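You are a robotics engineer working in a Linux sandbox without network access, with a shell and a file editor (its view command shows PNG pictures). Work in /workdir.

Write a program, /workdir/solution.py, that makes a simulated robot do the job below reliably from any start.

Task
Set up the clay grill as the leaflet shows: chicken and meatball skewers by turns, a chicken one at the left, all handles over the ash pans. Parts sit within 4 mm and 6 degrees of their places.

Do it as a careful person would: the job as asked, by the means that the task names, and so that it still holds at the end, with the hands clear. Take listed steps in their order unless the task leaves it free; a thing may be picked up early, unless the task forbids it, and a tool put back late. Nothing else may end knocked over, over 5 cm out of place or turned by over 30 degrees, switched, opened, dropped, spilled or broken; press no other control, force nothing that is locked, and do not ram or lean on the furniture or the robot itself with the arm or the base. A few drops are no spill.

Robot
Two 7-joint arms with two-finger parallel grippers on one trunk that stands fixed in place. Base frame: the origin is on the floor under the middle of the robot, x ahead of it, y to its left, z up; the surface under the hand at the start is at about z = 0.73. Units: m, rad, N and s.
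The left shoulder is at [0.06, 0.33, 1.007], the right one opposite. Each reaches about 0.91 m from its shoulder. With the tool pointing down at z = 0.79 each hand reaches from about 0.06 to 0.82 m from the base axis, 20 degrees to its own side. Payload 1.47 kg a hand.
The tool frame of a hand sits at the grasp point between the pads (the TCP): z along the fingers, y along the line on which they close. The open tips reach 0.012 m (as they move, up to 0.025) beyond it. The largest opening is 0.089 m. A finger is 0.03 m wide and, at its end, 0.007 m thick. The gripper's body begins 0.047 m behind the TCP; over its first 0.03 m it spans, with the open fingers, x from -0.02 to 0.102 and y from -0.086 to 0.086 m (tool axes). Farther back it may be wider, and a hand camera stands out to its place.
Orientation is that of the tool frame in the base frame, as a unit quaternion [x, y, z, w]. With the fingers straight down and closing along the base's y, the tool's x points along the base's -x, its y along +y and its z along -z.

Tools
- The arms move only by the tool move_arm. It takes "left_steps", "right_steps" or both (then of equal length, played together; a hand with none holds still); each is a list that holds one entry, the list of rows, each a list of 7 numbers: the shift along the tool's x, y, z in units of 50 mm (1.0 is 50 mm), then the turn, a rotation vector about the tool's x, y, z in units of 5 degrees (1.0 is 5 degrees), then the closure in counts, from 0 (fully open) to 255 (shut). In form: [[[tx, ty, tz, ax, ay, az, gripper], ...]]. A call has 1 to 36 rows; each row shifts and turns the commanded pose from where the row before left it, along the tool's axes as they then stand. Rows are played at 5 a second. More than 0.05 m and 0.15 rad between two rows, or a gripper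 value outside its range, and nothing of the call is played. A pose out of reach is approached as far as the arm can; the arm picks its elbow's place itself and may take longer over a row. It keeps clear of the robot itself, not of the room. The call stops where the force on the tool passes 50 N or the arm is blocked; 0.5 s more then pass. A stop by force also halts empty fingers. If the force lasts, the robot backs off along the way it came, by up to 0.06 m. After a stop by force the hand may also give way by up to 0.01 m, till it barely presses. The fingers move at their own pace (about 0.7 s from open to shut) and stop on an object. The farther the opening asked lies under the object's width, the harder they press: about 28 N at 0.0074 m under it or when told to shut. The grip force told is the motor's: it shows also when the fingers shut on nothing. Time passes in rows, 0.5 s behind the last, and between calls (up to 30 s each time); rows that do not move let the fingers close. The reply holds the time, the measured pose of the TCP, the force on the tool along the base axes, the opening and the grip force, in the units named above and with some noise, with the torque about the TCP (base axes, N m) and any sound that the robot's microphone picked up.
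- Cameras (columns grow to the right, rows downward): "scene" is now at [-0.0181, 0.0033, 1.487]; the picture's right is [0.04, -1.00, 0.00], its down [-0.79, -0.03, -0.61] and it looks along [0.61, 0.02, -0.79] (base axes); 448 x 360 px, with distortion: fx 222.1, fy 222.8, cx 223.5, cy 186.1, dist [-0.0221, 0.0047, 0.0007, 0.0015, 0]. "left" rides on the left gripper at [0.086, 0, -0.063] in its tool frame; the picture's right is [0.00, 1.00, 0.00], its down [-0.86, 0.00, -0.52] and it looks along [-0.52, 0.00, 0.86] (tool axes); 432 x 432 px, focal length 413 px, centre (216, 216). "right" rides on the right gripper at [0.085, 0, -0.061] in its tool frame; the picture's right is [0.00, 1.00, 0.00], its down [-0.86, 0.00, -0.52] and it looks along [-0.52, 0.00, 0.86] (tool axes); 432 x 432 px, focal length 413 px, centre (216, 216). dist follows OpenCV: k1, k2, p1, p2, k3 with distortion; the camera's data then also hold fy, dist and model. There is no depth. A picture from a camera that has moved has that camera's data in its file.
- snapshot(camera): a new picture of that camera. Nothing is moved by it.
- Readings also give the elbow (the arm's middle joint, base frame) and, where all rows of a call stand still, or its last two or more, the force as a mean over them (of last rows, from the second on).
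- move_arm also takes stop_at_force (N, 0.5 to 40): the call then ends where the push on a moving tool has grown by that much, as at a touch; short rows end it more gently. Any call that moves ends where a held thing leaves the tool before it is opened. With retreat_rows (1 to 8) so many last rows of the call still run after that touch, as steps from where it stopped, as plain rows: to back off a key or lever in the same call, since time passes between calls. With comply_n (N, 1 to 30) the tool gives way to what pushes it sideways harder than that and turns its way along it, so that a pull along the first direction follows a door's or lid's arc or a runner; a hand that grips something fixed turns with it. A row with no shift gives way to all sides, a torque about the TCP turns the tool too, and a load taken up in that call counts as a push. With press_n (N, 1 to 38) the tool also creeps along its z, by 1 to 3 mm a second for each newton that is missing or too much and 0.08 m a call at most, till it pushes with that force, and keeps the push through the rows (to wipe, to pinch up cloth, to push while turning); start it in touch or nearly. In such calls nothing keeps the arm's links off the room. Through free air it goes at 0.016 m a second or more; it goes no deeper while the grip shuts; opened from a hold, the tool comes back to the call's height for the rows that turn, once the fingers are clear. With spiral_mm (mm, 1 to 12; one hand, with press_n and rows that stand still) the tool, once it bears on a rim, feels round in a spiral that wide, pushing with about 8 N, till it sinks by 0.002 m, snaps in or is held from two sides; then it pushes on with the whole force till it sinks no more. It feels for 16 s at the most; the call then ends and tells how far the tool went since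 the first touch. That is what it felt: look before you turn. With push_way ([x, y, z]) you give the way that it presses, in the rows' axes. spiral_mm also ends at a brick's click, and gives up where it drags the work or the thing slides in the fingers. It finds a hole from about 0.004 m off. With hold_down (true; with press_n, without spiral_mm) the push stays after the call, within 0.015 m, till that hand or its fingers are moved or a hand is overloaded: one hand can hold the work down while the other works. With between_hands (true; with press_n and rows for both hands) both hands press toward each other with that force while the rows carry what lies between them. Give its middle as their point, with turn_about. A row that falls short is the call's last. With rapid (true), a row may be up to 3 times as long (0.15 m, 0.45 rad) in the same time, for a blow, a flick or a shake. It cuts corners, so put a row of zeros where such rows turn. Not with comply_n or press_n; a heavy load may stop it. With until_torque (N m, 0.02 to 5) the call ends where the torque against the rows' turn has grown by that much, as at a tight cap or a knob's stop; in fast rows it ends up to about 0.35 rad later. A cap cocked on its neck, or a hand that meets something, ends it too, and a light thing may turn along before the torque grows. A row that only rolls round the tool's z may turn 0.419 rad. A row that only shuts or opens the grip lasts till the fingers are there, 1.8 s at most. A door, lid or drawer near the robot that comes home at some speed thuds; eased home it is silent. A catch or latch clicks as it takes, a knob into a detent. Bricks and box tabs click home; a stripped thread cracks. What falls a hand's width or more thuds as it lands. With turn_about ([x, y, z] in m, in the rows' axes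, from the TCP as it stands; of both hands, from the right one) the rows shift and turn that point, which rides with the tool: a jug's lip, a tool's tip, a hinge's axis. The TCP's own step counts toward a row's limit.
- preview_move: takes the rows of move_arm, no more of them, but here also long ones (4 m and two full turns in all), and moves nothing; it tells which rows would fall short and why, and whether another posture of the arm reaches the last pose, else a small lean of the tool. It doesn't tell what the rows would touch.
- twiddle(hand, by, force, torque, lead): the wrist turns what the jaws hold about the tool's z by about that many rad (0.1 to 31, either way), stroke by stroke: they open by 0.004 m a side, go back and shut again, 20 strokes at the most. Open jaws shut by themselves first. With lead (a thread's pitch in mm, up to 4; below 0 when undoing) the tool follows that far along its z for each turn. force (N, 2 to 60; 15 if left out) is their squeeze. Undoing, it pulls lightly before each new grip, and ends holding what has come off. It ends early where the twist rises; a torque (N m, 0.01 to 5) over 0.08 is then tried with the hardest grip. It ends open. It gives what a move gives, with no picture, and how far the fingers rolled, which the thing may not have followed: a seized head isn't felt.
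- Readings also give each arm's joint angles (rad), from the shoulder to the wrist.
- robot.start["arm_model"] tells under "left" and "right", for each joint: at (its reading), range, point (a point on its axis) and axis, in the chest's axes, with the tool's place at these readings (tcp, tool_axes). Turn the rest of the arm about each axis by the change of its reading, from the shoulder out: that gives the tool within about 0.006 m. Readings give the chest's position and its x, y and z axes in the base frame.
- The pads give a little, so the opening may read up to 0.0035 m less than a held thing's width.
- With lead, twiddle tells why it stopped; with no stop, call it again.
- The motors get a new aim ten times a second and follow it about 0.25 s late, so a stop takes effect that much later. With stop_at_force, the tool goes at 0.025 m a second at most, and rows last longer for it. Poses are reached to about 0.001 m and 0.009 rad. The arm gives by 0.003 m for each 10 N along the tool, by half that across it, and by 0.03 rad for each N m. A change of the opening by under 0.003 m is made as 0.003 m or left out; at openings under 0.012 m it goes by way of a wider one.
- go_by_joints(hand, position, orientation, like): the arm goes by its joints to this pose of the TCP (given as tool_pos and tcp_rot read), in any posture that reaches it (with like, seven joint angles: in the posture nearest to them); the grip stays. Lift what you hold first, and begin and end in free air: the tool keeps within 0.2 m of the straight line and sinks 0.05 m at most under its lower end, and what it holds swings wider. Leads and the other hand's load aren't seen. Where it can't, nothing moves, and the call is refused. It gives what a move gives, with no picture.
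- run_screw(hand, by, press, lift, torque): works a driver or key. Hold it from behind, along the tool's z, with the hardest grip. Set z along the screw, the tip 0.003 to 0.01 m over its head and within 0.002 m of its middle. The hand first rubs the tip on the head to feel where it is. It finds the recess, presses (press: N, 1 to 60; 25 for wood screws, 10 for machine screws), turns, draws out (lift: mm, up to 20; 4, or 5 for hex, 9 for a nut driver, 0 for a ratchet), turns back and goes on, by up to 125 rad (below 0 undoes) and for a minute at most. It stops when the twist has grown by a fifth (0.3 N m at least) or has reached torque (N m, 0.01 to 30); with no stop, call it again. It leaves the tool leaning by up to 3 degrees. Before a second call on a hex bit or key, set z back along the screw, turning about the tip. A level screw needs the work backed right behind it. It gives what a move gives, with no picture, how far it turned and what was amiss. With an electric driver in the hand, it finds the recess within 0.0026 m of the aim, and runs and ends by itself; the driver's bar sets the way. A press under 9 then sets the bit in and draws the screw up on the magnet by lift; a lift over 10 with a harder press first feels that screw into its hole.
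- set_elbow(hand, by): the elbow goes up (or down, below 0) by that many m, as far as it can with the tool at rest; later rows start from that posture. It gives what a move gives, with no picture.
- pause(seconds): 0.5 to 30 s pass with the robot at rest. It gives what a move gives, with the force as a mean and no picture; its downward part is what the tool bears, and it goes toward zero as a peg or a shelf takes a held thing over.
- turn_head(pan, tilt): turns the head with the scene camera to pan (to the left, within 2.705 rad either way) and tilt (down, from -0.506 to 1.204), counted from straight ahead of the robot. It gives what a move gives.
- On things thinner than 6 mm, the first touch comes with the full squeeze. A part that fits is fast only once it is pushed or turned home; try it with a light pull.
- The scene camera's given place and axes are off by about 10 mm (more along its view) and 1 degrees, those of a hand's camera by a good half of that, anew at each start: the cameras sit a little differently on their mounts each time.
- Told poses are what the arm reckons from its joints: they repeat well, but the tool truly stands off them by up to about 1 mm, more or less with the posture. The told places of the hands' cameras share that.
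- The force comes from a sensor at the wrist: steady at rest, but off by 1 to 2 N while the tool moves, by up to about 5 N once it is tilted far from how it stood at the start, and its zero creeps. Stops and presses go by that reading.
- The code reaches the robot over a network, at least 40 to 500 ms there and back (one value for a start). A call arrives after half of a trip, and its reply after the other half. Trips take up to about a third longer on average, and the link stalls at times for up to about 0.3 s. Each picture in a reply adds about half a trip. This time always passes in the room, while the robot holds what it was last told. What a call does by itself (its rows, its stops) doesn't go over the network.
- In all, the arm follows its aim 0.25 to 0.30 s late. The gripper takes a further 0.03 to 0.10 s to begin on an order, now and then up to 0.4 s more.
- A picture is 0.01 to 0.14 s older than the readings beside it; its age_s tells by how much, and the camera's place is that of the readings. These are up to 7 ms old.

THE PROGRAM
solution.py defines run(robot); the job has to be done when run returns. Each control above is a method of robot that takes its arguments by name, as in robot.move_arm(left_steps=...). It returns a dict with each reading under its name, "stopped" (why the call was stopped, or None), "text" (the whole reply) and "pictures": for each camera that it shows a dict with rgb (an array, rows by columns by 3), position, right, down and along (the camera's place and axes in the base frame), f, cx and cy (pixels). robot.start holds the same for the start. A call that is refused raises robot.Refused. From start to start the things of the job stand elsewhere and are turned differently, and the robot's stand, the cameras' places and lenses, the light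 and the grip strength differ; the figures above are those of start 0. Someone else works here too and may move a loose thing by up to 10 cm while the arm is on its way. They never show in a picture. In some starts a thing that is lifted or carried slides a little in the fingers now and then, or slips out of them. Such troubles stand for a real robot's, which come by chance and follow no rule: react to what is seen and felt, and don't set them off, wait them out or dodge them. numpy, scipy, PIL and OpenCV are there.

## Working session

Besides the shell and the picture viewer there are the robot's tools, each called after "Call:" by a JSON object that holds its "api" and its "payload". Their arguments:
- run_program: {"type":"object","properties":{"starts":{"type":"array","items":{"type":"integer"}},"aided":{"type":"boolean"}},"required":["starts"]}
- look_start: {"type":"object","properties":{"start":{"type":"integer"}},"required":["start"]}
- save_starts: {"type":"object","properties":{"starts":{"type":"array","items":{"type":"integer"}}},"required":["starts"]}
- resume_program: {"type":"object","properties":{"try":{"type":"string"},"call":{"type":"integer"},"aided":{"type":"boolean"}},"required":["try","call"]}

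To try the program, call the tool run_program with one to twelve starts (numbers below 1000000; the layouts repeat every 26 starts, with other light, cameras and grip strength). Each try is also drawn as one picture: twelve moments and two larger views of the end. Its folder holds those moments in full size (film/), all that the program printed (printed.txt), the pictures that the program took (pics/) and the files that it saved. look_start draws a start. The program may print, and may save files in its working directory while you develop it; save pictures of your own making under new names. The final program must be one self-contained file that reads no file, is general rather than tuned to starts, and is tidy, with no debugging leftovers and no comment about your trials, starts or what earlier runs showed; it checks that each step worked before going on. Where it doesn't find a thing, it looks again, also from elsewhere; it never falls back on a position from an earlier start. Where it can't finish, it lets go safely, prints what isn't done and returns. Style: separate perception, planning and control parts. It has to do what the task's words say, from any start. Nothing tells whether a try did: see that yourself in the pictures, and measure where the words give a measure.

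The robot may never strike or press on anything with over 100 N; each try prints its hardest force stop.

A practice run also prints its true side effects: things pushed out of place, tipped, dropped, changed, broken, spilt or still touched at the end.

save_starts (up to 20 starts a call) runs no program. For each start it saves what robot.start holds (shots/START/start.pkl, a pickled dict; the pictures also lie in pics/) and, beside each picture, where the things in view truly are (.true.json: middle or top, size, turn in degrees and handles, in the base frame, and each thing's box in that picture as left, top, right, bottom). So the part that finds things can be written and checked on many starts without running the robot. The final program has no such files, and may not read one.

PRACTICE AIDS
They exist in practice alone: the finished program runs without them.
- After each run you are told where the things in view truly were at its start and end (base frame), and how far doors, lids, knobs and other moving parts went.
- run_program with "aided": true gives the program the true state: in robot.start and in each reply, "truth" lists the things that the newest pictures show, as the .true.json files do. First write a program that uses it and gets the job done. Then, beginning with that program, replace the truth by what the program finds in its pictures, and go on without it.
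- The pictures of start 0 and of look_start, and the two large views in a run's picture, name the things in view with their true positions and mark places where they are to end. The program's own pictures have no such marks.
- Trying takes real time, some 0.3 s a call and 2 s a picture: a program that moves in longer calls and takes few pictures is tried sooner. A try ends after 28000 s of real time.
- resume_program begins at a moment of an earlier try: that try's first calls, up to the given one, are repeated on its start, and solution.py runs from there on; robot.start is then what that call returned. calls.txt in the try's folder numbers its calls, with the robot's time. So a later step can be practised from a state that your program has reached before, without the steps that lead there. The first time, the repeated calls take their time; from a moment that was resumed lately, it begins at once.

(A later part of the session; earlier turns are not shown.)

```bash
cd /workdir; cat src/c_perception.py
```

```text
# ------------------------------------------------------------------------------------------------
# Perception
# ------------------------------------------------------------------------------------------------

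EDGE_BINS = 8
FAINT_EDGE = 0.045
FEW_POINTS = 30


def soft(value, start, end):
    """Rises from 0 at start to 1 at end."""
    return np.clip((value - start) / (end - start), 0, 1)


def picture_pose(picture):
    pose = shift(*np.array(picture["position"]) * 1000)
    axes = np.array([picture["right"], picture["down"], picture["along"]]).T
    pose[:3, :3] = Rotation.from_matrix(axes).as_matrix()
    return pose


class Camera:
    """A hand camera. mount is its told place in the tool frame, error leads on to its true place."""

    def __init__(self, picture, tool):
        self.mount = inv(tool) @ picture_pose(picture)
        self.error = np.eye(4)
        self.calibrated = False


class View:
    """One picture of a hand camera, taken with the tool at rest at that position."""

    def __init__(self, picture, camera, position, opening):
        self.camera, self.opening = camera, opening
        self.tool = picture_pose(picture) @ inv(camera.mount)
        self.tool[:3, 3] = position
        self.told = self.tool @ camera.mount
        self.focal = picture["f"]
        self.centre = np.array([picture["cx"], picture["cy"]]) - 0.5
        self.image = cv2.GaussianBlur(np.asarray(picture["rgb"], np.float32), (0, 0), 0.7)
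        self.size = np.array(self.image.shape[1::-1])
        self._masks = {}

    @property
    def eye(self):
        return self.told @ self.camera.error

    def project(self, points):
        eye = self.eye
        local = (points - eye[:3, 3]) @ eye[:3, :3]
        return local[..., :2] / np.maximum(local[..., 2:], 1.0) * self.focal + self.centre

    def shows(self, pixels):
        """Which of these pixels lie in the picture and not on the fingers."""
        margin = 7 if self.camera.calibrated else 25
        if margin not in self._masks:
            mask = np.zeros(self.image.shape[:2], np.uint8)
            for body in finger_bodies(self.opening):
                outline = cv2.convexHull(self.project(carry(self.tool, body)).round().astype(np.int32))
                cv2.fillConvexPoly(mask, outline, 1)
            mask = cv2.dilate(mask, np.ones((2 * margin + 1,) * 2, np.uint8))
            self._masks[margin] = np.pad(mask[4:-4, 4:-4] == 0, 4)
        column, row = np.moveaxis(np.clip(pixels + 0.5, 0, self.size - 1).astype(int), -1, 0)
        return self._masks[margin][row, column]

    @cached_property
    def colours(self):
        """For each colour name, how well each pixel has it. The table's green is the reference."""
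        logs = np.log(self.image + 4)
        red, blue, light = logs[..., 0] - logs[..., 1], logs[..., 2] - logs[..., 1], logs.mean(2)
        table = (red < -0.03) & (blue < -0.1) & (light > 3.8)
        if table.sum() < 500:
            table = red < np.percentile(red, 2)
        red, blue, light = (value - np.median(value[table]) for value in (red, blue, light))
        grey = soft(red, 0.03, 0.09) * soft(blue, 0.04, 0.12)
        tan = soft(red, 0.12, 0.19) * soft(blue, 0.16, 0.10)
        return {"black": soft(light, -0.25, -0.5) * np.maximum(grey, soft(light, -0.8, -1.1)),
                "steel": grey * soft(red, 0.26, 0.2) * soft(light, -0.45, -0.25),
                "knob": soft(red, 0.18, 0.3) * soft(light, -0.3, -0.6),
                "wood": tan * soft(red, 0.34, 0.29) * soft(light, 0.1, 0.3) * soft(blue, -0.2, -0.12),
                "tan": tan * soft(light, -0.45, -0.25),
                "meat": soft(red, 0.4, 0.52),
                "leek": soft(red, 0.18, 0.1) * soft(blue, -0.08, -0.17)}

    @cached_property
    def edge_distances(self):
        """For each direction, how far each pixel is from an edge that runs in it."""
        logs = np.log(cv2.GaussianBlur(self.image, (0, 0), 0.7) + 20)
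        along_x, along_y = (cv2.Sobel(logs, cv2.CV_32F, *order) / 4 for order in ((1, 0), (0, 1)))
        strongest = (along_x ** 2 + along_y ** 2).argmax(2)[..., None]
        along_x, along_y = (np.take_along_axis(g, strongest, 2)[..., 0] for g in (along_x, along_y))
        edges = cv2.Canny((along_x * 1000).astype(np.int16), (along_y * 1000).astype(np.int16),
                          700 * FAINT_EDGE, 1400 * FAINT_EDGE, L2gradient=True) > 0
        direction = np.arctan2(along_y, along_x)
        maps = []
        for angle in np.arange(EDGE_BINS) * np.pi / EDGE_BINS:
            wanted = edges & (np.abs(np.cos(direction - angle)) > 0.93)
            maps.append(cv2.distanceTransform(np.uint8(~wanted), cv2.DIST_L2, 3).clip(0, 255).astype(np.uint8))
        return np.array(maps)

    def outline(self, shape, pose, others):
        """The shape's edge points that this view should show, and their normals in the picture."""
        points = carry(pose, shape.points)
        pixels = self.project(points)
        along = self.project(points + shape.directions @ pose[:3, :3].T) - pixels
        length = norm(along, axis=1)
        scale = self.focal / norm(points - self.eye[:3, 3], axis=1)
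        seen = np.flatnonzero(self.shows(pixels) & (length > 0.3 * scale))
        for solid, place, swell in [(shape.solid, pose, -0.15)] + [(t.shape.solid, t.pose, 0.0) for t in others]:
            back = inv(place)
            seen = seen[~solid.hides(carry(back, points[seen]), carry(back, self.eye[:3, 3]), swell)]
        return shape.points[seen], along[seen, ::-1] * [1, -1] / length[seen, None]

    def nearest_edges(self, pixels, normals, reach):
        """How far along its normal the best edge is from each pixel, and how strong it is."""
        offsets = np.arange(-np.ceil(reach) - 2, np.ceil(reach) + 2.1, 0.5)
        line = pixels[:, None] + offsets[:, None] * normals[:, None]
        tangents = normals[:, None, ::-1] * [1, -1]
        profile = np.mean([cv2.remap(self.image, (line + side * tangents).astype(np.float32), None, cv2.INTER_LINEAR,
                                     borderMode=cv2.BORDER_REPLICATE) for side in (-2, -1, 0, 1, 2)], axis=0)
        slope = np.sqrt(((profile[:, 4:] - profile[:, :-4]) ** 2).mean(2)) / (profile.mean((1, 2))[:, None] + 20)
        before, here, after = slope[:, :-2], slope[:, 1:-1], slope[:, 2:]
        offsets = offsets[3:-3]
        merit = np.where((here >= before) & (here > after), np.sqrt(here) * np.exp(-0.5 * (offsets / reach) ** 2), 0)
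        rows, best = np.arange(len(pixels)), merit.argmax(1)
        before, here, after = before[rows, best], here[rows, best], after[rows, best]
        fine = 0.25 * (before - after) / np.minimum(before - 2 * here + after, -1e-9)
        return offsets[best] + fine.clip(-0.5, 0.5), np.where(merit[rows, best] > 0, here, 0)


@dataclass
class Fit:
    """A pose found in pictures.

    match is the share of its edge points that lie on an edge. weakest is that share among the
    points that fix it in one direction: it is low for a long thing that lies off lengthwise.
    """
    pose: np.ndarray
    match: float
    weakest: float
    points: int

    @property
    def fair(self):
        return self.match > 0.5

    @property
    def firm(self):
        return self.fair and self.weakest > 0.45 and self.points >= FEW_POINTS


def search_pose(shape, frame, guess, spread, views, others):
    """A rough search round the guess, by steps in the given frame; returns the best step."""
    targets = []
    for view in views:
        points, normals = view.outline(shape, guess, others)
        keep = np.unique(np.linspace(0, len(points) - 1, min(len(points), 150)).astype(int))
        bins = np.round(np.arctan2(normals[keep, 1], normals[keep, 0]) / np.pi * EDGE_BINS).astype(int) % EDGE_BINS
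        targets.append((view, carry(inv(frame) @ guess, points[keep]), bins))
    random = np.random.default_rng(0)
    best = np.zeros((1, 6))
    for scatter, cap, keep in ((1.0, 8, 30), (0.35, 6, 15), (0.15, 4, 6), (0.06, 3, 1)):
        steps = np.vstack([best, np.resize(best, (700, 6)) + random.normal(size=(700, 6)) * spread * scatter])
        moves = frame @ pose_of(steps)
        cost, count = np.zeros(len(steps)), 1
        for view, points, bins in targets:
            pixels = view.project(points @ moves[:, :3, :3].transpose(0, 2, 1) + moves[:, None, :3, 3])
            column, row = np.moveaxis(np.clip(pixels + 0.5, 0, view.size - 1).astype(int), -1, 0)
            distances = np.minimum(view.edge_distances[bins, row, column], cap) / cap
            cost += np.where(view.shows(pixels), distances, 0.7).sum(1)
            count += len(points)
        cost = cost / count + 0.004 * ((steps / np.maximum(spread, 1e-6)) ** 2).sum(1)
        best = steps[cost.argsort()[:keep]]
    return best[0]


def locate(shape, guess, views, spread, others=(), frame=None):
    """Fits the shape's edges to the views.

    spread tells how far off the guess may be: three shifts and three turns in the given frame,
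    by default the guess's own axes at the shape's middle. others may hide parts of it.
    """
    frame = guess @ shift(*shape.middle) if frame is None else frame
    spread, local = np.array(spread, float), inv(frame) @ guess
    step = search_pose(shape, frame, guess, spread, views, others)
    free = np.flatnonzero(spread)
    nudges = np.eye(6)[free] * 0.01
    for reach in (4, 3, 2, 1.5, 1.5):
        poses = frame @ pose_of(np.vstack([step, step + nudges])) @ local
        slopes, misses, strengths = [], [], []
        for view in views:
            points, normals = view.outline(shape, poses[0], others)
            if len(points):
                pixels = np.array([view.project(carry(pose, points)) for pose in poses])
                miss, strength = view.nearest_edges(pixels[0], normals, reach)
                slopes.append(((pixels[1:] - pixels[0]) * normals).sum(2).T / 0.01)
                misses.append(miss)
                strengths.append(strength)
        if not slopes:
            return Fit(guess, 0.0, 0.0, 0)
        slopes, misses, strengths = map(np.concatenate, (slopes, misses, strengths))
        trust = soft(strengths, 0.4 * FAINT_EDGE, 4 * FAINT_EDGE) / 2
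        change, prior = np.zeros(len(free)), spread[free] ** -2.0
        for _ in range(5):
            weights = trust / (1 + ((misses - slopes @ change) / (reach / 3)) ** 2)
            change = np.linalg.solve(slopes.T * weights @ slopes + np.diag(prior),
                                     slopes.T * weights @ misses - prior * step[free])
        step[free] += change
    hits = (np.abs(misses - slopes @ change) < 1.2) & (strengths > FAINT_EDGE)
    leverage = slopes[:, (free < 3) & (spread[free] >= 1)] ** 2
    weakest = 1 - (~hits @ leverage / (leverage.sum(0) + leverage.max(initial=1e-9))).max(initial=0)
    return Fit(frame @ pose_of(step) @ local, hits.mean(), weakest, len(hits))


def calibrate(camera, views, grill):
    """Finds the camera's true place on the hand from views of the grill; returns the grill's fit."""
    rim = shift(z=100)
    for spread in ((6, 6, 4, 0.6, 0.6, 1.0), (1, 1, 1, 0.3, 0.3, 0.3)):
        fits = [(view, locate(GRILL, grill, [view], spread)) for view in views]
        sightings = [(view.told, inv(view.eye) @ fit.pose @ rim) for view, fit in fits if fit.match > 0.35]
        if len(sightings) < 3:
            return None

        def misfit(unknown):
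            error, back = pose_of(unknown[:6]), inv(shift(*unknown[6:9]) @ turn(z=unknown[9]) @ rim)
            gaps = [step_of(back @ told @ error @ seen) / [0.4, 0.4, 0.5, 0.2, 0.2, 0.1] for told, seen in sightings]
            return np.r_[np.ravel(gaps), unknown[:6] / [5, 5, 5, 0.6, 0.6, 0.6], unknown[8] - TABLE_Z]

        start = np.r_[step_of(camera.error), grill[:3, 3], yaw_of(grill)]
        unknown = least_squares(misfit, start, loss="soft_l1", f_scale=2.0).x
        camera.error, grill = pose_of(unknown[:6]), shift(*unknown[6:9]) @ turn(z=unknown[9])
        camera.calibrated = True
    return locate(GRILL, grill, views, (0.5, 0.5, 0.5, 0, 0, 0.2))


class TopView:
    """The views' colours as seen straight from above, on a level plane."""
    CELL = 3.0
    LOW, HIGH = np.array([240.0, -720.0]), np.array([1080.0, 780.0])

    def __init__(self, views, height, others=()):
        xs, ys = (np.arange(low, high, self.CELL) for low, high in zip(self.LOW, self.HIGH))
        points = np.dstack([*np.meshgrid(xs, ys), np.full((len(ys), len(xs)), height)])
        nearest = np.full(points.shape[:2], np.inf)
        self.colours = {}
        for view in views:
            pixels = view.project(points)
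            slant = np.where(view.shows(pixels), norm(points[..., :2] - view.eye[:2, 3], axis=2), np.inf)
            for thing in others:
                outline = cv2.convexHull(view.project(carry(thing.pose, thing.shape.solid.corners)).astype(np.int32))
                cover = cv2.fillConvexPoly(np.zeros(view.image.shape[:2], np.uint8), outline, 1)
                slant[cv2.remap(cover, pixels.astype(np.float32), None, cv2.INTER_NEAREST) > 0] = np.inf
            better = slant < nearest
            nearest[better] = slant[better]
            for name, image in view.colours.items():
                seen = cv2.remap(image.astype(np.float32), pixels.astype(np.float32), None, cv2.INTER_LINEAR)
                self.colours[name] = np.where(better, seen, self.colours.get(name, np.float32(0)))

    def candidates(self, shape, count):
        """The places (x, y, yaw, score) where the shape's marks fit best."""
        reach = max(norm(box(xs, ys, 0), axis=1).max() for _, _, xs, ys in shape.marks)
        half = int(reach / self.CELL) + 2
        stencils = {}
        for colour, weight, xs, ys in shape.marks:
            (x0, y0, _), (x1, y1, _) = box(xs, ys, 0)[[0, -1]] / self.CELL
            cells = np.arange(-half, half + 1)
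            cover = np.outer(*(soft(cells, a - 0.5, a + 0.5) * soft(cells, b + 0.5, b - 0.5) for a, b in ((y0, y1), (x0, x1))))
            stencils[colour] = stencils.get(colour, 0) + weight * cover / cover.sum()
        yaws = np.arange(-shape.yaw_span / 2, shape.yaw_span / 2, np.clip(360 / reach, 2.5, 10))
        best = best_yaw = None
        for yaw in yaws:
            spin = cv2.getRotationMatrix2D((half, half), -yaw, 1)
            score = sum(cv2.filter2D(self.colours[colour], -1, cv2.warpAffine(stencil, spin, stencil.shape),
                                     borderType=cv2.BORDER_CONSTANT) for colour, stencil in stencils.items())
            best_yaw = np.full(score.shape, yaw) if best is None else np.where(score > best, yaw, best_yaw)
            best = score if best is None else np.maximum(score, best)
        found = []
        for _ in range(count):
            row, column = np.unravel_index(best.argmax(), best.shape)
            found.append((*(self.LOW + self.CELL * np.array([column, row])), best_yaw[row, column], best[row, column]))
            cv2.circle(best, (int(column), int(row)), 8, -1, -1)
        return found


def overlap(one, other):
    """Whether two things would take up the same room."""
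    points = carry(inv(other.pose) @ one.pose, one.shape.solid.inner_points)
    same_kind = one.shape is other.shape and norm(one.middle - other.middle) < 20
    return same_kind or other.shape.solid.gap_to(points, 0) < -1.5


def find(shape, views, count, known, level=TABLE_Z):
    """Up to count things of that shape which lie at that level and are not among the known ones."""
    higher = [thing for thing in known if thing.top > level + 2]
    tall = [thing for thing in higher if thing.top > level + 40]
    top = TopView(views, level + shape.height, higher)
    fits = []
    for x, y, yaw, score in top.candidates(shape, count + 3):
        if score > 0.25:
            near = sorted(views, key=lambda view: norm(view.eye[:2, 3] - [x, y]))[:4]
            wide = max(1, shape.radius / 70)
            for flip in HALF_TURN if shape in SKEWERS else HALF_TURN[:1]:
                guess = shift(x, y, level) @ turn(z=yaw) @ flip
                fit = locate(shape, guess, near, (4 * wide, 4 * wide, 0, 0, 0, 6 / wide), tall, frame=guess)
                fits.append((fit.match + score, fit))
    found = []
    for _, fit in sorted(fits, key=lambda pair: -pair[0]):
        thing = Thing(shape, fit.pose)
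        if len(found) < count and fit.match > 0.3 and not any(overlap(thing, t) for t in known + found):
            found.append(thing)
    return found
```

```bash
cd /workdir; cat src/d_planning.py
```

```text
# ------------------------------------------------------------------------------------------------
# Planning
# ------------------------------------------------------------------------------------------------

POINT_DOWN = turn(x=180)
WRIST_REACH, WRIST_BACK, WRIST_ASIDE, WRIST_RADIUS = 643.0, 247.0, 76.0, 55.0
RELEASE_PLAY = 7.0
SEAT_SHIFT, SEAT_TURN = 3.0, 4.0
PAD_POINTS = np.array(list(product(np.linspace(-15.5, 15.5, 32), [0], -np.arange(40))))


@dataclass
class Seat:
    """A part's place, and the poses through which it gets there.

    The first two poses of way are in free air, the last is the place. push is the force that ends
    the way. The arm aims beyond the place by overshoot, and may end short of it by slack.
    """
    name: str
    shape: Shape
    way: list
    push: float
    overshoot: float = 0.7
    slack: float = 2.8

    @property
    def pose(self):
        return self.way[-1]

    @property
    def way_out(self):
        return (self.way[0] - self.pose)[:3, 3]

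    def moved(self, before, after=np.eye(4)):
        return replace(self, way=[before @ pose @ after for pose in self.way])

    def nearest(self, pose):
        """Of the poses in which a part fills this seat, the nearest to that one."""
        return min((self.pose @ same for same in self.shape.alike), key=lambda place: norm(place - pose))

    def holds(self, part):
        middle = shift(*self.shape.middle)
        off = step_of(inv(self.nearest(part.pose) @ middle) @ part.pose @ middle)
        return norm(off[:3]) < SEAT_SHIFT and norm(off[3:]) < SEAT_TURN


def leaflet_steps():
    """The seats in the grill's frame, in the leaflet's order."""
    def seat(name, shape, place, push, *offsets):
        way = [shift(*place) @ pose_of(np.r_[offset, np.zeros(6 - len(offset))]) for offset in (*offsets, ())]
        return Seat(name, shape, way, push)

    def pan(name, side):
        slide = seat(name, PAN, (-75, 67 * side, 36.4), 8, (-148, 0, 0), (-132, 0, 0), (-6, 0, 0))
        return replace(slide, overshoot=2.0)

    def grate(name, side):
        """The front edge goes in first; the walls then guide the grate past the rim and the divider."""
        return seat(name, GRATE, (0, 67 * side, 60), 10, (0, 0, 74), (2.5, -5 * side, 68, 0, -8),
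                    (2.5, -5 * side, 57, 0, -8), (-1, -5 * side, 55, 0, -8), (-1, -5 * side, 42, 0, -8),
                    (0, 0.7 * side, 24), (0, 0.7 * side, 9), (0, 0, 4))

    def rail(name, side):
        """The left end slides along the wall into its pocket, then the right end follows."""
        return seat(name, RAIL, (46 * side, 0, 105), 10, (0, 0, 28), (-3 * side, -17, 21, -2.6),
                    (-3 * side, -17, 9.5, -2.6), (0.8 * side, -17, 9.5, -2.6), (0.8 * side, 0.5, 9.5, -2.6),
                    (0.6 * side, 0.5, 3.5))

    steps = [pan("left ash pan", 1), pan("right ash pan", -1), grate("right fire grate", -1), grate("left fire grate", 1)]
    lanes = [side * (67 + y) for side in (1, -1) for y in (0, 40.3, -40.3)]
    steps += [seat(f"charcoal stick {i + 1}", COAL, (0, y, 66.8), 5, (0, 0, 62), (0, 0, 22), (0, 0, 5))
              for i, y in enumerate(lanes)]
    steps += [rail("rear rail", 1), rail("front rail", -1)]
    for first, shape in enumerate(SKEWERS):
        steps += [seat(f"{shape.name} in notch {i + 1}", shape, (0, NOTCHES[i], 121 - SKEWER_AXIS), 3,
                       (0, 0, 30), (0, 0, 15), (0, 0, 5)) for i in range(first, 6, 2)]
    return steps


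def table_seat(shape, pose):
    return Seat("free spot", shape, [shift(z=height) @ pose for height in (34, 20, 8, 0)], 4, slack=14)


@dataclass
class Grasp:
    """The tool's pose in a part's frame as it comes and once it holds, and the room between the fingers."""
    approach: np.ndarray
    hold: np.ndarray
    width: float
    span: float
    cost: float


def pinch(cost, width, yaw, tilt, floor, face, along=0.0, front=None, roll=0.0, skew=0.0):
    """A grasp whose fingers reach down to the height floor.

    The patch of the pads between the two heights of face is centred at along, unless front tells
    where their front edge stands. With roll or skew the hand comes turned about the patch, and the
    part lines up with the fingers as they shut.
    """
    lean = turn(y=-tilt) @ POINT_DOWN
    pad = carry(lean, PAD_POINTS + UP * fingertip(width))
    height = floor - pad[:, 2].min()
    patch_x = pad[(pad[:, 2] + height > face[0]) & (pad[:, 2] + height < face[1]), 0].mean()
    ahead = along - patch_x if front is None else front - pad[:, 0].max()
    hold = turn(z=yaw) @ shift(ahead, 0, height) @ lean
    pivot = turn(z=yaw) @ shift(ahead + patch_x, 0, np.mean(face))
    span = width / np.cos(np.radians(skew)) + 32 * np.tan(np.radians(abs(skew)))
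    cost += abs(roll) / 6 + abs(skew) / 6
    return Grasp(pivot @ turn(z=skew) @ turn(x=roll) @ inv(pivot) @ hold, hold, width, span, cost)


def all_grasps():
    pan = [pinch(tilt / 20, 16, 0, tilt, 2.5, (5, 21), front=-4.8) for tilt in (10, 15, 20, 25, 30, 40)]
    grate = [pinch(abs(tilt - 10) / 20 + abs(along) / 10, 45, 0, tilt, 8.5, (6, 20), along)
             for tilt in (-15, 0, 10, 18, 25, 32, 40, 48) for along in (0, 10, -10, -20)]
    coal = [pinch(abs(tilt) / 20 + floor / 10, 51.5, 90, tilt, floor, (0, 28))
            for tilt in (0, 10, -10, 20, -20) for floor in (10, 13, 16)]
    coal += [pinch(1 + abs(tilt) / 20, 51.5, 90, tilt, 4, (0, 28)) for tilt in (30, -30, 45, -45, 58, -58)]
    coal += [pinch(abs(tilt) / 30 + abs(along) / 10 + floor / 10, 33, 0, tilt, floor, (13, 16), along, roll=roll, skew=skew)
             for tilt in (-12, 0, 6, 12, 20, 30, 40, 50) for along in (0, 8, -8, 16, -16)
             for roll, floor in ((0, 3), (0, 11), (6, 10), (-6, 10), (12, 8.5), (-12, 8.5))
             for skew in (0, 15, -15, 28, -28) if not skew or (abs(along) < 10 and tilt < 25)]
    rail = [pinch(abs(tilt) / 10 + abs(along) / 12, 12, 90, tilt, 12.5, (0, 22), along, roll=roll)
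            for tilt in (0, 8, -8, 16, -16) for along in (0, 44, -44) for roll in (0, 8, -8, 16, -16)]
    skewer = [pinch(tilt / 20, 10, 0, tilt, 3 + abs(roll) / 6, (6.6, 10.6), -89, -79 if tilt < 15 else None, roll)
              for tilt in (0, 10, 22, 34, 45) for roll in (0, 7, -7, 14, -14)]
    families = {PAN: pan, GRATE: grate, COAL: coal, RAIL: rail, CHICKEN: skewer, MEATBALLS: skewer}
    return {shape: sorted(grasps, key=lambda grasp: grasp.cost) for shape, grasps in families.items()}


GRASPS = all_grasps()


def stance_of(tool):
    """A tool pose as position, lean about x and y, and yaw. The arm can move straight in these."""
    axis = np.cross(-UP, tool[:3, 2])
    lean = axis / max(norm(axis), 1e-9) * np.degrees(np.arccos(np.clip(-tool[2, 2], -1, 1)))
    return np.r_[tool[:3, 3], lean[:2], yaw_of(turn(*-lean) @ tool)]


def tool_at(stance):
    return pose_of([*stance[:5], 0]) @ turn(z=stance[5]) @ POINT_DOWN


def clearance(solid, pose, things, limit, floor=-2.0):
    """How far the solid at that pose stays from the things, up to the limit; -1 if it is under the floor."""
    points = carry(pose, solid.frame_points)
    low, high = points.min(0) - limit, points.max(0) + limit
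    gap = limit if points[:, 2].min() > TABLE_Z + floor else -1.0
    for thing in things:
        other = thing.shape.solid
        corners = carry(thing.pose, other.corners)
        if gap > 0 and (corners.min(0) < high).all() and (corners.max(0) > low).all():
            gap = min(other.gap_to(carry(inv(thing.pose), points), gap), solid.gap_to(carry(inv(pose), corners), gap))
    return gap


@dataclass
class Pickup:
    """A way to take hold of a thing: the tool's pose in its frame before and after the fingers shut."""
    approach: np.ndarray
    hold: np.ndarray
    width: float
    opening: float
    cost: float


@dataclass
class Transfer:
    pickup: Pickup
    goal: Seat
    cost: float


class Planner:
    """Finds poses and ways that one arm can reach and that keep clear of the things."""

    def __init__(self, shoulder, things):
        self.shoulder, self.things = shoulder, things

    def wrist(self, tool):
        axis = tool[:3, 2]
        flange = tool[:3, 3] - WRIST_BACK * axis
        aside = (self.shoulder - flange) - (self.shoulder - flange) @ axis * axis
        return flange + WRIST_ASIDE * aside / max(norm(aside), 1.0)

    def overreach(self, tool):
        return norm(self.wrist(tool) - self.shoulder) - WRIST_REACH

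    def bearing(self, point):
        return np.degrees(np.arctan2(*(point - self.shoulder)[1::-1]))

    def twist(self, tool):
        return abs(stance_of(tool)[5] - self.bearing(tool[:3, 3]))

    def room(self, tool, opening, limit, leave_out=None):
        """The clearance of the hand and the wrist at that pose; -1 if it is out of reach."""
        if self.overreach(tool) > 0 or self.twist(tool) > 140:
            return -1.0
        things = [thing for thing in self.things if thing is not leave_out]
        wrist = self.wrist(tool)
        forearm = np.linspace(wrist, wrist + 0.25 * (self.shoulder - wrist), 5)
        gaps = [thing.shape.solid.gap_to(carry(inv(thing.pose), forearm), WRIST_RADIUS + limit) for thing in things]
        gap = min([wrist[2] - TABLE_Z, *gaps]) - WRIST_RADIUS
        return min(gap, clearance(hand_solid(round(opening)), tool, things, limit, floor=1.4))

    def _strain(self, tool, gap):
        return (self.twist(tool) / 100) ** 2 + soft(self.overreach(tool), -25, 0) + 3 * soft(gap, 7, 0) ** 2

    def _passage(self, tool, offset, opening, thing):
        """The least clearance on the straight way from the tool's pose to that offset."""
        gap = 7.0
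        for share in (0, 0.3, 0.6, 1):
            if gap > 0:
                gap = min(gap, self.room(shift(*offset * share) @ tool, opening, gap, thing))
        return gap

    def pickups(self, thing):
        """The best ways to take hold of the thing where it lies, for each width of grasp."""
        found = []
        for grasp, same in product(GRASPS[thing.shape], thing.shape.alike):
            if sum(pickup.width == grasp.width and pickup.cost < grasp.cost + 1.5 for pickup in found) >= 16:
                continue
            tool = thing.pose @ same @ grasp.approach
            for play, cost in ((16, 0.0), (8, 0.7)):
                gap = self._passage(tool, UP * 45, grasp.span + play, thing)
                if gap > 1.5:
                    cost += grasp.cost + self._strain(tool, gap)
                    found.append(Pickup(same @ grasp.approach, same @ grasp.hold, grasp.width, grasp.span + play, cost))
                if gap > 4 or self.overreach(tool) > 0:
                    break
        return sorted(found, key=lambda pickup: pickup.cost)

    def transfer(self, thing, seat, pickups=None):
        """The best way to take the thing to the seat in one grasp, or None."""
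        best = None
        for pickup in self.pickups(thing) if pickups is None else pickups:
            if best and pickup.cost > best.cost:
                break
            for same in thing.shape.alike:
                tool = seat.pose @ same @ pickup.hold
                gap = self._passage(tool, seat.way_out, pickup.width + RELEASE_PLAY, thing)
                cost = pickup.cost + self._strain(tool, gap)
                if gap > 1.0 and (best is None or cost < best.cost):
                    best = Transfer(pickup, seat.moved(np.eye(4), same), cost)
        return best

    def free_spots(self, thing, yaw, toward):
        """Poses on the table with room round the thing, the nearest to it and to that point first."""
        others = [other for other in self.things if other is not thing]
        spots = [np.array([x, y, TABLE_Z]) for x in range(390, 730, 30) for y in range(-510, 540, 30)]
        for spot in sorted(spots, key=lambda spot: norm(spot - thing.middle) + norm(spot - toward) / 2):
            pose = shift(*spot) @ turn(z=yaw) @ shift(*-thing.shape.middle[:2])
            if clearance(thing.shape.solid, pose, others, 45) >= 45:
                yield pose

    def free_spot(self, thing, load_pose, width):
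        """A seat on the table for the thing that the hand holds."""
        for pose in self.free_spots(thing, yaw_of(thing.pose), self.shoulder):
            if self.room(pose @ inv(load_pose), width + RELEASE_PLAY, 7, thing) > 1:
                return table_seat(thing.shape, pose)
        return None

    def staging(self, thing, seat, finishers):
        """A way to put the thing on a free spot of the table from which one of the finishers can seat it."""
        pickups = self.pickups(thing)
        others = [other for other in self.things if other is not thing]
        for pose in islice(self.free_spots(thing, yaw_of(seat.pose), seat.pose[:3, 3]), 40 if pickups else 0):
            plan = self.transfer(thing, table_seat(thing.shape, pose), pickups[:8])
            staged = Thing(thing.shape, pose)
            if plan and any(Planner(other.shoulder, others).transfer(staged, seat) for other in finishers):
                return plan
        return None

    def shove(self, thing):
        """The first and last pose of shut fingers that push the thing to where it can be taken, or None."""
        others = [other for other in self.things if other is not thing]
        blocks = [other for other in others if other.top > thing.pose[2, 3] + 1]
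        for distance, heading in product((40, 80, 120, 160), (0, 90, 180, 270)):
            forward = (thing.pose @ turn(z=heading))[:3, 0]
            poses = [shift(*forward * gone) @ thing.pose for gone in range(20, distance + 1, 20)]
            if all(clearance(thing.shape.solid, pose, blocks, 2) >= 2 for pose in poses) \
                    and Planner(self.shoulder, others).pickups(Thing(thing.shape, poses[-1])):
                for tool in self._behind(thing, forward):
                    way = [shift(*forward * gone) @ tool for gone in np.linspace(0, distance + 4, 5)]
                    if all(self._passage(pose, UP * 45, 0, thing) > 1.5 for pose in way):
                        return tool, way[-1]
        return None

    def _behind(self, thing, forward):
        """Poses of the shut hand with its fingertips just behind the thing, the most upright first."""
        reach = ((thing.middle - carry(thing.pose, thing.shape.solid.corners)) @ forward).max()
        leans = sorted(product((0, 8, -8, 17, -17, 30, -30), repeat=2), key=norm)
        for floor, lean, yaw in product((3, 0.65 * thing.shape.solid.high[2]), leans, (0, 90, -90)):
            tool = tool_at([0, 0, 0, *lean, yaw_of(thing.pose) + yaw])
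            tips = carry(tool, box(15.5, 7, [fingertip(0)]))
            place = thing.middle - tips.mean(0) - forward * (reach + 4 + ((tips - tips.mean(0)) @ forward).max())
            tool = shift(*place[:2], thing.pose[2, 3] + floor - tips[:, 2].min()) @ tool
            if self.room(tool, 0, 1) > 0:
                yield tool

    def viewpoint(self, camera, point, distances, stances):
        """A pose from which the camera sees the point; stances are (lean x, lean y, yaw) to try."""
        mount = camera.mount @ camera.error
        blinds = [thing for thing in self.things if thing.shape.solid.high[2] > 100]
        for stance, distance in product(stances, distances):
            tool = tool_at([0, 0, 0, *stance])
            tool = shift(*point - carry(tool @ mount, UP * distance)) @ tool
            lens = (tool @ mount)[:3, 3]
            hidden = any(t.shape.solid.hides(carry(inv(t.pose), point[None]), carry(inv(t.pose), lens), 0)[0] for t in blinds)
            if not hidden and self.room(tool, FULL_OPENING, 12) >= 12:
                return tool
        return None

    def leaning(self, point, lean, yaw):
        """The stance with that yaw whose fingers lean away from the shoulder."""
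        bearing = np.radians(self.bearing(point))
        return lean * np.sin(bearing), -lean * np.cos(bearing), yaw

    def in_reach(self, tool, spare=0.0):
        """The pose, drawn toward the shoulder as far as is needed to reach it."""
        for _ in range(3):
            inward = (self.shoulder - self.wrist(tool)) * [1, 1, 0]
            tool = shift(*inward / norm(inward) * max(0, self.overreach(tool) + spare)) @ tool
        return tool

    def line(self, start, end, shares):
        first, last = stance_of(start), stance_of(end)
        return [self.in_reach(tool_at(first + (last - first) * share)) for share in shares]

    def route(self, start, goal, opening, load=None, load_pose=None):
        """Corner poses from start to goal. load is a held thing, at load_pose in the tool frame."""
        others = [thing for thing in self.things if thing is not load]

        def gap(tool):
            hand = self.room(self.in_reach(tool, 0.3), opening, 15, load)
            return min(hand, clearance(load.shape.solid, tool @ load_pose, others, 15)) if load and hand > 0 else hand

        wanted = [np.clip(gap(end) - 1.5, 0.2, 12) for end in (start, goal)]
        best, best_margin = None, -np.inf
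        for back, height in product((0, 70), (0, 90, 130, 170, 210, 260, 320)):
            corners = [start, *(self.in_reach(shift(-back, 0, max(0, TABLE_Z + height - end[2, 3])) @ end)
                                for end in (start, goal)), goal]
            margin = np.inf
            for first, last in zip(corners, corners[1:]):
                count = int(way_length(first, last, 14, 5)) + 1
                for tool in self.line(first, last, (np.arange(count) + 0.5) / count):
                    aside = [norm((tool - end)[:2, 3]) + way_length(tool, end, np.inf, 0.5) for end in (start, goal)]
                    margin = min(margin, gap(tool) - min(12, *(w + 0.3 * a for w, a in zip(wanted, aside))))
                    if margin < min(0, best_margin):
                        break
            if margin > best_margin:
                best, best_margin = corners[1:], margin
            if margin >= 0:
                break
        return best


def way_length(start, end, unit_shift, unit_turn):
    """The way between two tool poses in steps of that shift or that turn, whichever takes more."""
    change = stance_of(end) - stance_of(start)
    return max(norm(change[:3]) / unit_shift, norm(change[3:]) / unit_turn)
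```

```bash
cd /workdir; cat src/e_control.py src/f_scout.py
```

```text
# ------------------------------------------------------------------------------------------------
# Control
# ------------------------------------------------------------------------------------------------

ROWS_PER_CALL = 36
REST_JOINTS = [0.2, -0.4, -0.4, 2.2, -0.15, 1.3, -0.25]


class Trouble(Exception):
    """A step went wrong and can be tried anew."""


class GiveUp(Exception):
    """The job cannot be finished."""


def eased(length):
    """Shares of a way that is so many full rows long, starting and ending gently."""
    count = int(np.ceil(length)) + 2
    speed = np.minimum(np.minimum(np.arange(count), np.arange(count)[::-1]) + 0.5, 2)
    return np.cumsum(speed) / speed.sum()


class Arm:
    """One arm with its hand and camera. aim is the commanded pose, pose the measured one."""

    def __init__(self, robot, side, things):
        self.robot, self.side = robot, side
        self.sign = 1 if side == "left" else -1
        start = robot.start
        self._read(start)
        self.aim, self.asked = self.pose, self.opening
        self.camera = Camera(start["pictures"][side], self.pose)
        shoulder = np.array(start["arm_model"][side]["point"][0]) @ start["chest axes"] + start["chest position"]
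        self.planner = Planner(shoulder * 1000, things)
        self.rest = shift(380, self.sign * 420, 1040) @ POINT_DOWN
        self.load = self.load_pose = self.load_width = None

    def _read(self, reply):
        self.pose = shift(*np.array(reply[f"{self.side}_tool_pos"]) * 1000)
        self.pose[:3, :3] = Rotation.from_quat(reply[f"{self.side}_tcp_rot"]).as_matrix()
        self.opening = reply[f"{self.side}_gripper_width"] * 1000
        self.force = np.array(reply[f"{self.side}_ft_force"])
        self.joints = np.array(reply[f"{self.side}_joint angles"])

    def play(self, poses, **options):
        """Moves through the poses, one a row; returns why the arm stopped early, or None."""
        closure = float(np.clip(255 * (1 - self.asked / FULL_OPENING), 0, 255))
        for first in range(0, len(poses), ROWS_PER_CALL):
            rows = []
            for pose in poses[first:first + ROWS_PER_CALL]:
                rows.append([*map(float, step_of(inv(self.aim) @ pose) / [50, 50, 50, 5, 5, 5]), closure])
                self.aim = pose
            reply = self.robot.move_arm(**{f"{self.side}_steps": [rows]}, **options)
            self._read(reply)
            if reply["stopped"]:
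                self.aim = self.pose
            if self.load and self.opening < self.load_width - 7:
                self.load.pose, self.load = self.pose @ self.load_pose, None
                raise Trouble("it slipped out of the fingers")
            if reply["stopped"]:
                return reply["stopped"]
        return None

    def glide(self, corners, pace=1.0):
        """Moves through free air, straight from corner to corner."""
        calls, last = [[]], self.aim
        for corner in corners:
            length = way_length(last, corner, 42 * pace, 6.5 * pace)
            if length > 0.002:
                poses = self.planner.line(last, corner, eased(length)) if length > 0.35 else [corner]
                if calls[-1] and len(calls[-1]) + len(poses) > ROWS_PER_CALL:
                    calls.append([])
                calls[-1] += poses
                last = corner
        for poses in calls:
            stop = self.play(poses)
            if stop:
                raise Trouble(f"the arm was stopped: {stop}")
        self.aim = between(self.aim, self.pose, 0.6)

    def travel(self, goal):
        opening = self.load_width if self.load else max(self.opening, self.asked)
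        self.glide(self.planner.route(self.aim, goal, opening, self.load, self.load_pose), 0.8 if self.load else 1.0)

    def feel(self, corners, force):
        """Moves slowly from corner to corner, the last stretch most gently; true if it met that force.

        No row is shorter than 2.4 mm: the arm leaves out steps of less than a millimetre a tick.
        """
        poses, last = [], self.aim
        for corner in corners:
            if corner is corners[-1]:
                count = max(1, int(way_length(last, corner, 2.4, 1.0)))
            else:
                count = int(np.ceil(way_length(last, corner, 5.0, 2.5)))
            poses += [between(last, corner, (i + 1) / count) for i in range(count)]
            last = corner
        return self.play(poses, stop_at_force=force) is not None

    def grip(self, opening):
        self.asked = opening
        self.play([self.aim])

    def open_fully(self):
        """Rises until there is room for the open hand; the fingers open with the next move."""
        if self.asked < FULL_OPENING:
            above = [self.planner.in_reach(shift(z=height) @ self.aim, 0.3) for height in range(0, 175, 25)]
            self.glide([next((tool for tool in above if self.planner.room(tool, FULL_OPENING, 3) >= 3), above[-1])])
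            self.asked = FULL_OPENING

    def release(self, way_out):
        """Lets go of the load where it is and draws back by that shift."""
        self.load.pose, self.load = self.pose @ self.load_pose, None
        self.grip(max(self.load_width, self.opening) + RELEASE_PLAY + 1)
        self.glide([shift(*way_out) @ self.aim], 0.4)

    def look(self):
        self._read(self.robot.pause(seconds=0.5))
        picture = self.robot.snapshot(camera=self.side)["pictures"][self.side]
        view = View(picture, self.camera, self.pose[:3, 3], self.opening)
        self.pose = view.tool
        self.aim = between(self.aim, self.pose, 0.8)
        return view

    def take_rest_posture(self):
        """Turns the wrist so that the camera is on the far side, where the joints have most room."""
        for _ in range(2):
            try:
                self._read(self.robot.go_by_joints(hand=self.side, position=(self.rest[:3, 3] / 1000).tolist(),
                                                   orientation=[1, 0, 0, 0], like=REST_JOINTS))
                self.aim = self.pose
                return
            except self.robot.Refused:
                self.glide([shift(*(self.rest - self.aim)[:3, 3]) @ self.aim])

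    def park(self):
        if way_length(self.aim, self.rest, 10, 3) > 1:
            self.open_fully()
            self.travel(self.rest)
            if np.abs(self.joints - REST_JOINTS).max() > 0.5:
                self.take_rest_posture()


# ------------------------------------------------------------------------------------------------
# Looking round
# ------------------------------------------------------------------------------------------------

FIXTURES = ((LEAFLET, 1), (BOARD, 2), (CARTON, 1))
PARTS = ((PAN, 2), (GRATE, 2), (COAL, 6), (RAIL, 2), (CHICKEN, 3), (MEATBALLS, 3))
FIRST_SPOTS = ((500, 420), (800, 420), (790, 130), (500, 130))
MORE_SPOTS = ((420, 540), (660, 560), (850, 520), (840, 280), (650, 280), (640, 20), (420, 20), (420, 280))
SURVEY_HEIGHT = 420.0
BOARD_Z = TABLE_Z + BOARD.solid.high[2]
CAMERA_PLUMB = 31.0
FLAT_PLAY = (3, 3, 0, 0, 0, 2)
SEAT_PLAY = {PAN: (4, 0.7, 0, 0, 0, 0.3), RAIL: (1, 1.5, 3, 1.2, 0, 0.3)}


class Scout:
    """Looks with the hand cameras and keeps the list of things up to date. arm is the working arm."""

    def __init__(self, robot):
        self.things = []
        self.arms = [Arm(robot, side, self.things) for side in ("left", "right")]
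        self.arm = None
        self.grill = None

    def call(self, arm):
        """Makes that arm the working one; the other goes out of the way."""
        if self.arm and arm is not self.arm:
            self.arm.park()
        self.arm = arm

    def look_at(self, point, distances, stances):
        arm = self.arm
        tool = arm.planner.viewpoint(arm.camera, np.array(point), distances, stances)
        if tool is None:
            return None
        arm.open_fully()
        arm.travel(tool)
        return arm.look()

    def sweep(self, arm, spots):
        """Views of these spots of the table from above."""
        self.call(arm)
        heights, stances = (SURVEY_HEIGHT, SURVEY_HEIGHT + 50), [(0, -CAMERA_PLUMB, 0), (0, -45, 0)]
        return [view for view in (self.look_at([x, y, TABLE_Z], heights, stances) for x, y in spots) if view]

    def arms_in_turn(self):
        return sorted(self.arms, key=lambda arm: arm is not self.arm)

    def halves(self, spots):
        """For each arm, the spots on its side of the table."""
        return [(arm, [(x, arm.sign * y) for x, y in spots]) for arm in self.arms_in_turn()]

    def take_stock(self):
        for arm in self.arms:
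            arm.take_rest_posture()
        for spots in (FIRST_SPOTS, MORE_SPOTS, FIRST_SPOTS):
            views = [view for half in self.halves(spots) for view in self.sweep(*half)]
            if self.set_up_cameras(views):
                self.find_things(views)
                self.search(self.halves(MORE_SPOTS) + self.halves(FIRST_SPOTS), views)
                return
        raise GiveUp("the cameras do not make out the grill")

    def set_up_cameras(self, views):
        """Finds the grill, and learns from it where the cameras truly sit; true if that worked."""
        self.things[:] = find(GRILL, views, 1, [])
        if not self.things:
            return False
        self.grill = self.things[0]
        self.things += find(LEAFLET, views, 1, self.things)
        if not all(self.set_up_camera(arm) for arm in self.arms_in_turn()):
            return False
        del self.things[1:]
        return True

    def set_up_camera(self, arm):
        self.call(arm)
        point = carry(self.grill.pose, UP * 100)
        views = []
        for distance in (240, 280):
            views.append(self.look_at(point, (distance + 60, distance + 90), [(0, -40, 0)]))
            for lean, yaw in ((15, 80), (12, 0), (15, -80)):
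                views.append(self.look_at(point, (distance, distance + 30), [arm.planner.leaning(point, lean, yaw)]))
            fit = calibrate(arm.camera, [view for view in views if view], self.grill.pose)
            if fit and fit.fair:
                self.grill.pose = fit.pose
                return True
        return False

    def count(self, shape):
        return sum(thing.shape is shape for thing in self.things)

    def missing(self):
        return [shape for shape, count in PARTS if self.count(shape) < count]

    def around(self, thing):
        return [other for other in self.things if other is not thing and norm(other.middle - thing.middle) < 350]

    def on_grill(self, thing):
        x, y, z = carry(inv(self.grill.pose), thing.middle)
        return z > 30 and abs(x) < 90 and abs(y) < 160

    def lies_right(self, thing):
        """Whether the thing is at the height of what is under it, as far as that is known."""
        boards = [board for board in self.things if board.shape is BOARD]
        if thing.shape is BOARD or len(boards) < 2:
            return True
        inside = min(BOARD.solid.distance(carry(inv(b.pose), thing.middle[None]) * [1, 1, 0] + UP)[0] for b in boards)
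        return (inside < 0) == (thing.pose[2, 3] > TABLE_Z + 1)

    def find_things(self, views):
        for shape, count in FIXTURES + PARTS:
            for level in (BOARD_Z, TABLE_Z) if shape in SKEWERS else (TABLE_Z, BOARD_Z):
                if self.count(shape) < count:
                    found = find(shape, views, count - self.count(shape), self.things, level)
                    self.things += filter(self.lies_right, found)

    def forget_moved(self, views):
        """Drops the loose things whose places the views show to be empty."""
        for thing in list(self.things):
            if thing.top < TABLE_Z + 40:
                fit = locate(thing.shape, thing.pose, views, (1, 1, 0, 0, 0, 0.5), self.around(thing))
                if fit.points > 0.3 * len(thing.shape.points) and fit.match < 0.3:
                    self.things.remove(thing)

    def search(self, sweeps, views=(), at_least=0):
        """Takes one sweep after the other, that many at least, until no part is missing."""
        for done, sweep in enumerate(sweeps):
            if done >= at_least and not self.missing():
                return
            views = [*views, *self.sweep(*sweep)]
            if views:
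                self.forget_moved(views)
                self.find_things(views)
        if self.missing():
            raise GiveUp(f"one {self.missing()[0].name} is not to be found")

    def seek(self, part, thorough):
        """Finds a part anew on the table, looking first where it was; returns it as it now lies."""
        if part in self.things:
            self.things.remove(part)
        known, (x, y, _) = list(self.things), part.middle
        self.call(min(self.arms, key=lambda arm: norm(arm.planner.shoulder - part.middle) - 150 * (arm is self.arm)))
        self.search([(self.arm, [(min(x, 820), y)]), *self.halves(FIRST_SPOTS), *self.halves(MORE_SPOTS)],
                    at_least=3 if thorough else 1)
        found = [thing for thing in self.things if thing.shape is part.shape and thing not in known]
        return min(found, key=lambda thing: norm(thing.middle - part.middle))

    def move_grill(self, pose):
        change = pose @ inv(self.grill.pose)
        for thing in [thing for thing in self.things if self.on_grill(thing)]:
            thing.pose = change @ thing.pose

    def inspect(self, swing=0):
        """Looks at the whole grill and takes its place anew, as this arm reckons it; returns the view."""
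        for found_anew in (False, True):
            stances = [stance_of(self.grill.pose @ turn(z=swing) @ turn(y=-tilt) @ POINT_DOWN)[3:] for tilt in (48, 40)]
            view = self.look_at(carry(self.grill.pose, np.array([-22, 0, 100])), (330, 370), stances)
            if view:
                seated = [thing for thing in self.things if thing.seat]
                fit = locate(GRILL, self.grill.pose, [view], (2, 2, 0, 0, 0, 0.4), seated)
                if fit.firm or (fit.fair and found_anew):
                    self.move_grill(fit.pose)
                    return view
            x, y, _ = self.grill.middle
            for grill in find(GRILL, self.sweep(self.arm, [(x - 60, y), (x + 60, y)]), 1, []):
                self.move_grill(grill.pose)
        raise GiveUp("the grill is not to be found")

    def sight(self, part, seat, views):
        """Takes the part's pose from the views, if they show it in or near that seat."""
        place = seat.moved(self.grill.pose).nearest(part.pose)
        others = self.around(part)
        guesses = ((place, SEAT_PLAY.get(part.shape, FLAT_PLAY)), (place, (5, 5, 5, 6, 6, 6)),
                   (part.pose, (5, 5, 5, 6, 6, 6)), (place, (14, 14, 10, 12, 12, 15)))
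        for guess, spread in guesses:
            fit = locate(part.shape, guess, views, spread, others)
            seen = Thing(part.shape, fit.pose)
            if fit.firm and not any(overlap(seen, other) for other in others if other.shape is part.shape):
                part.pose = fit.pose
                return True
        return False
```

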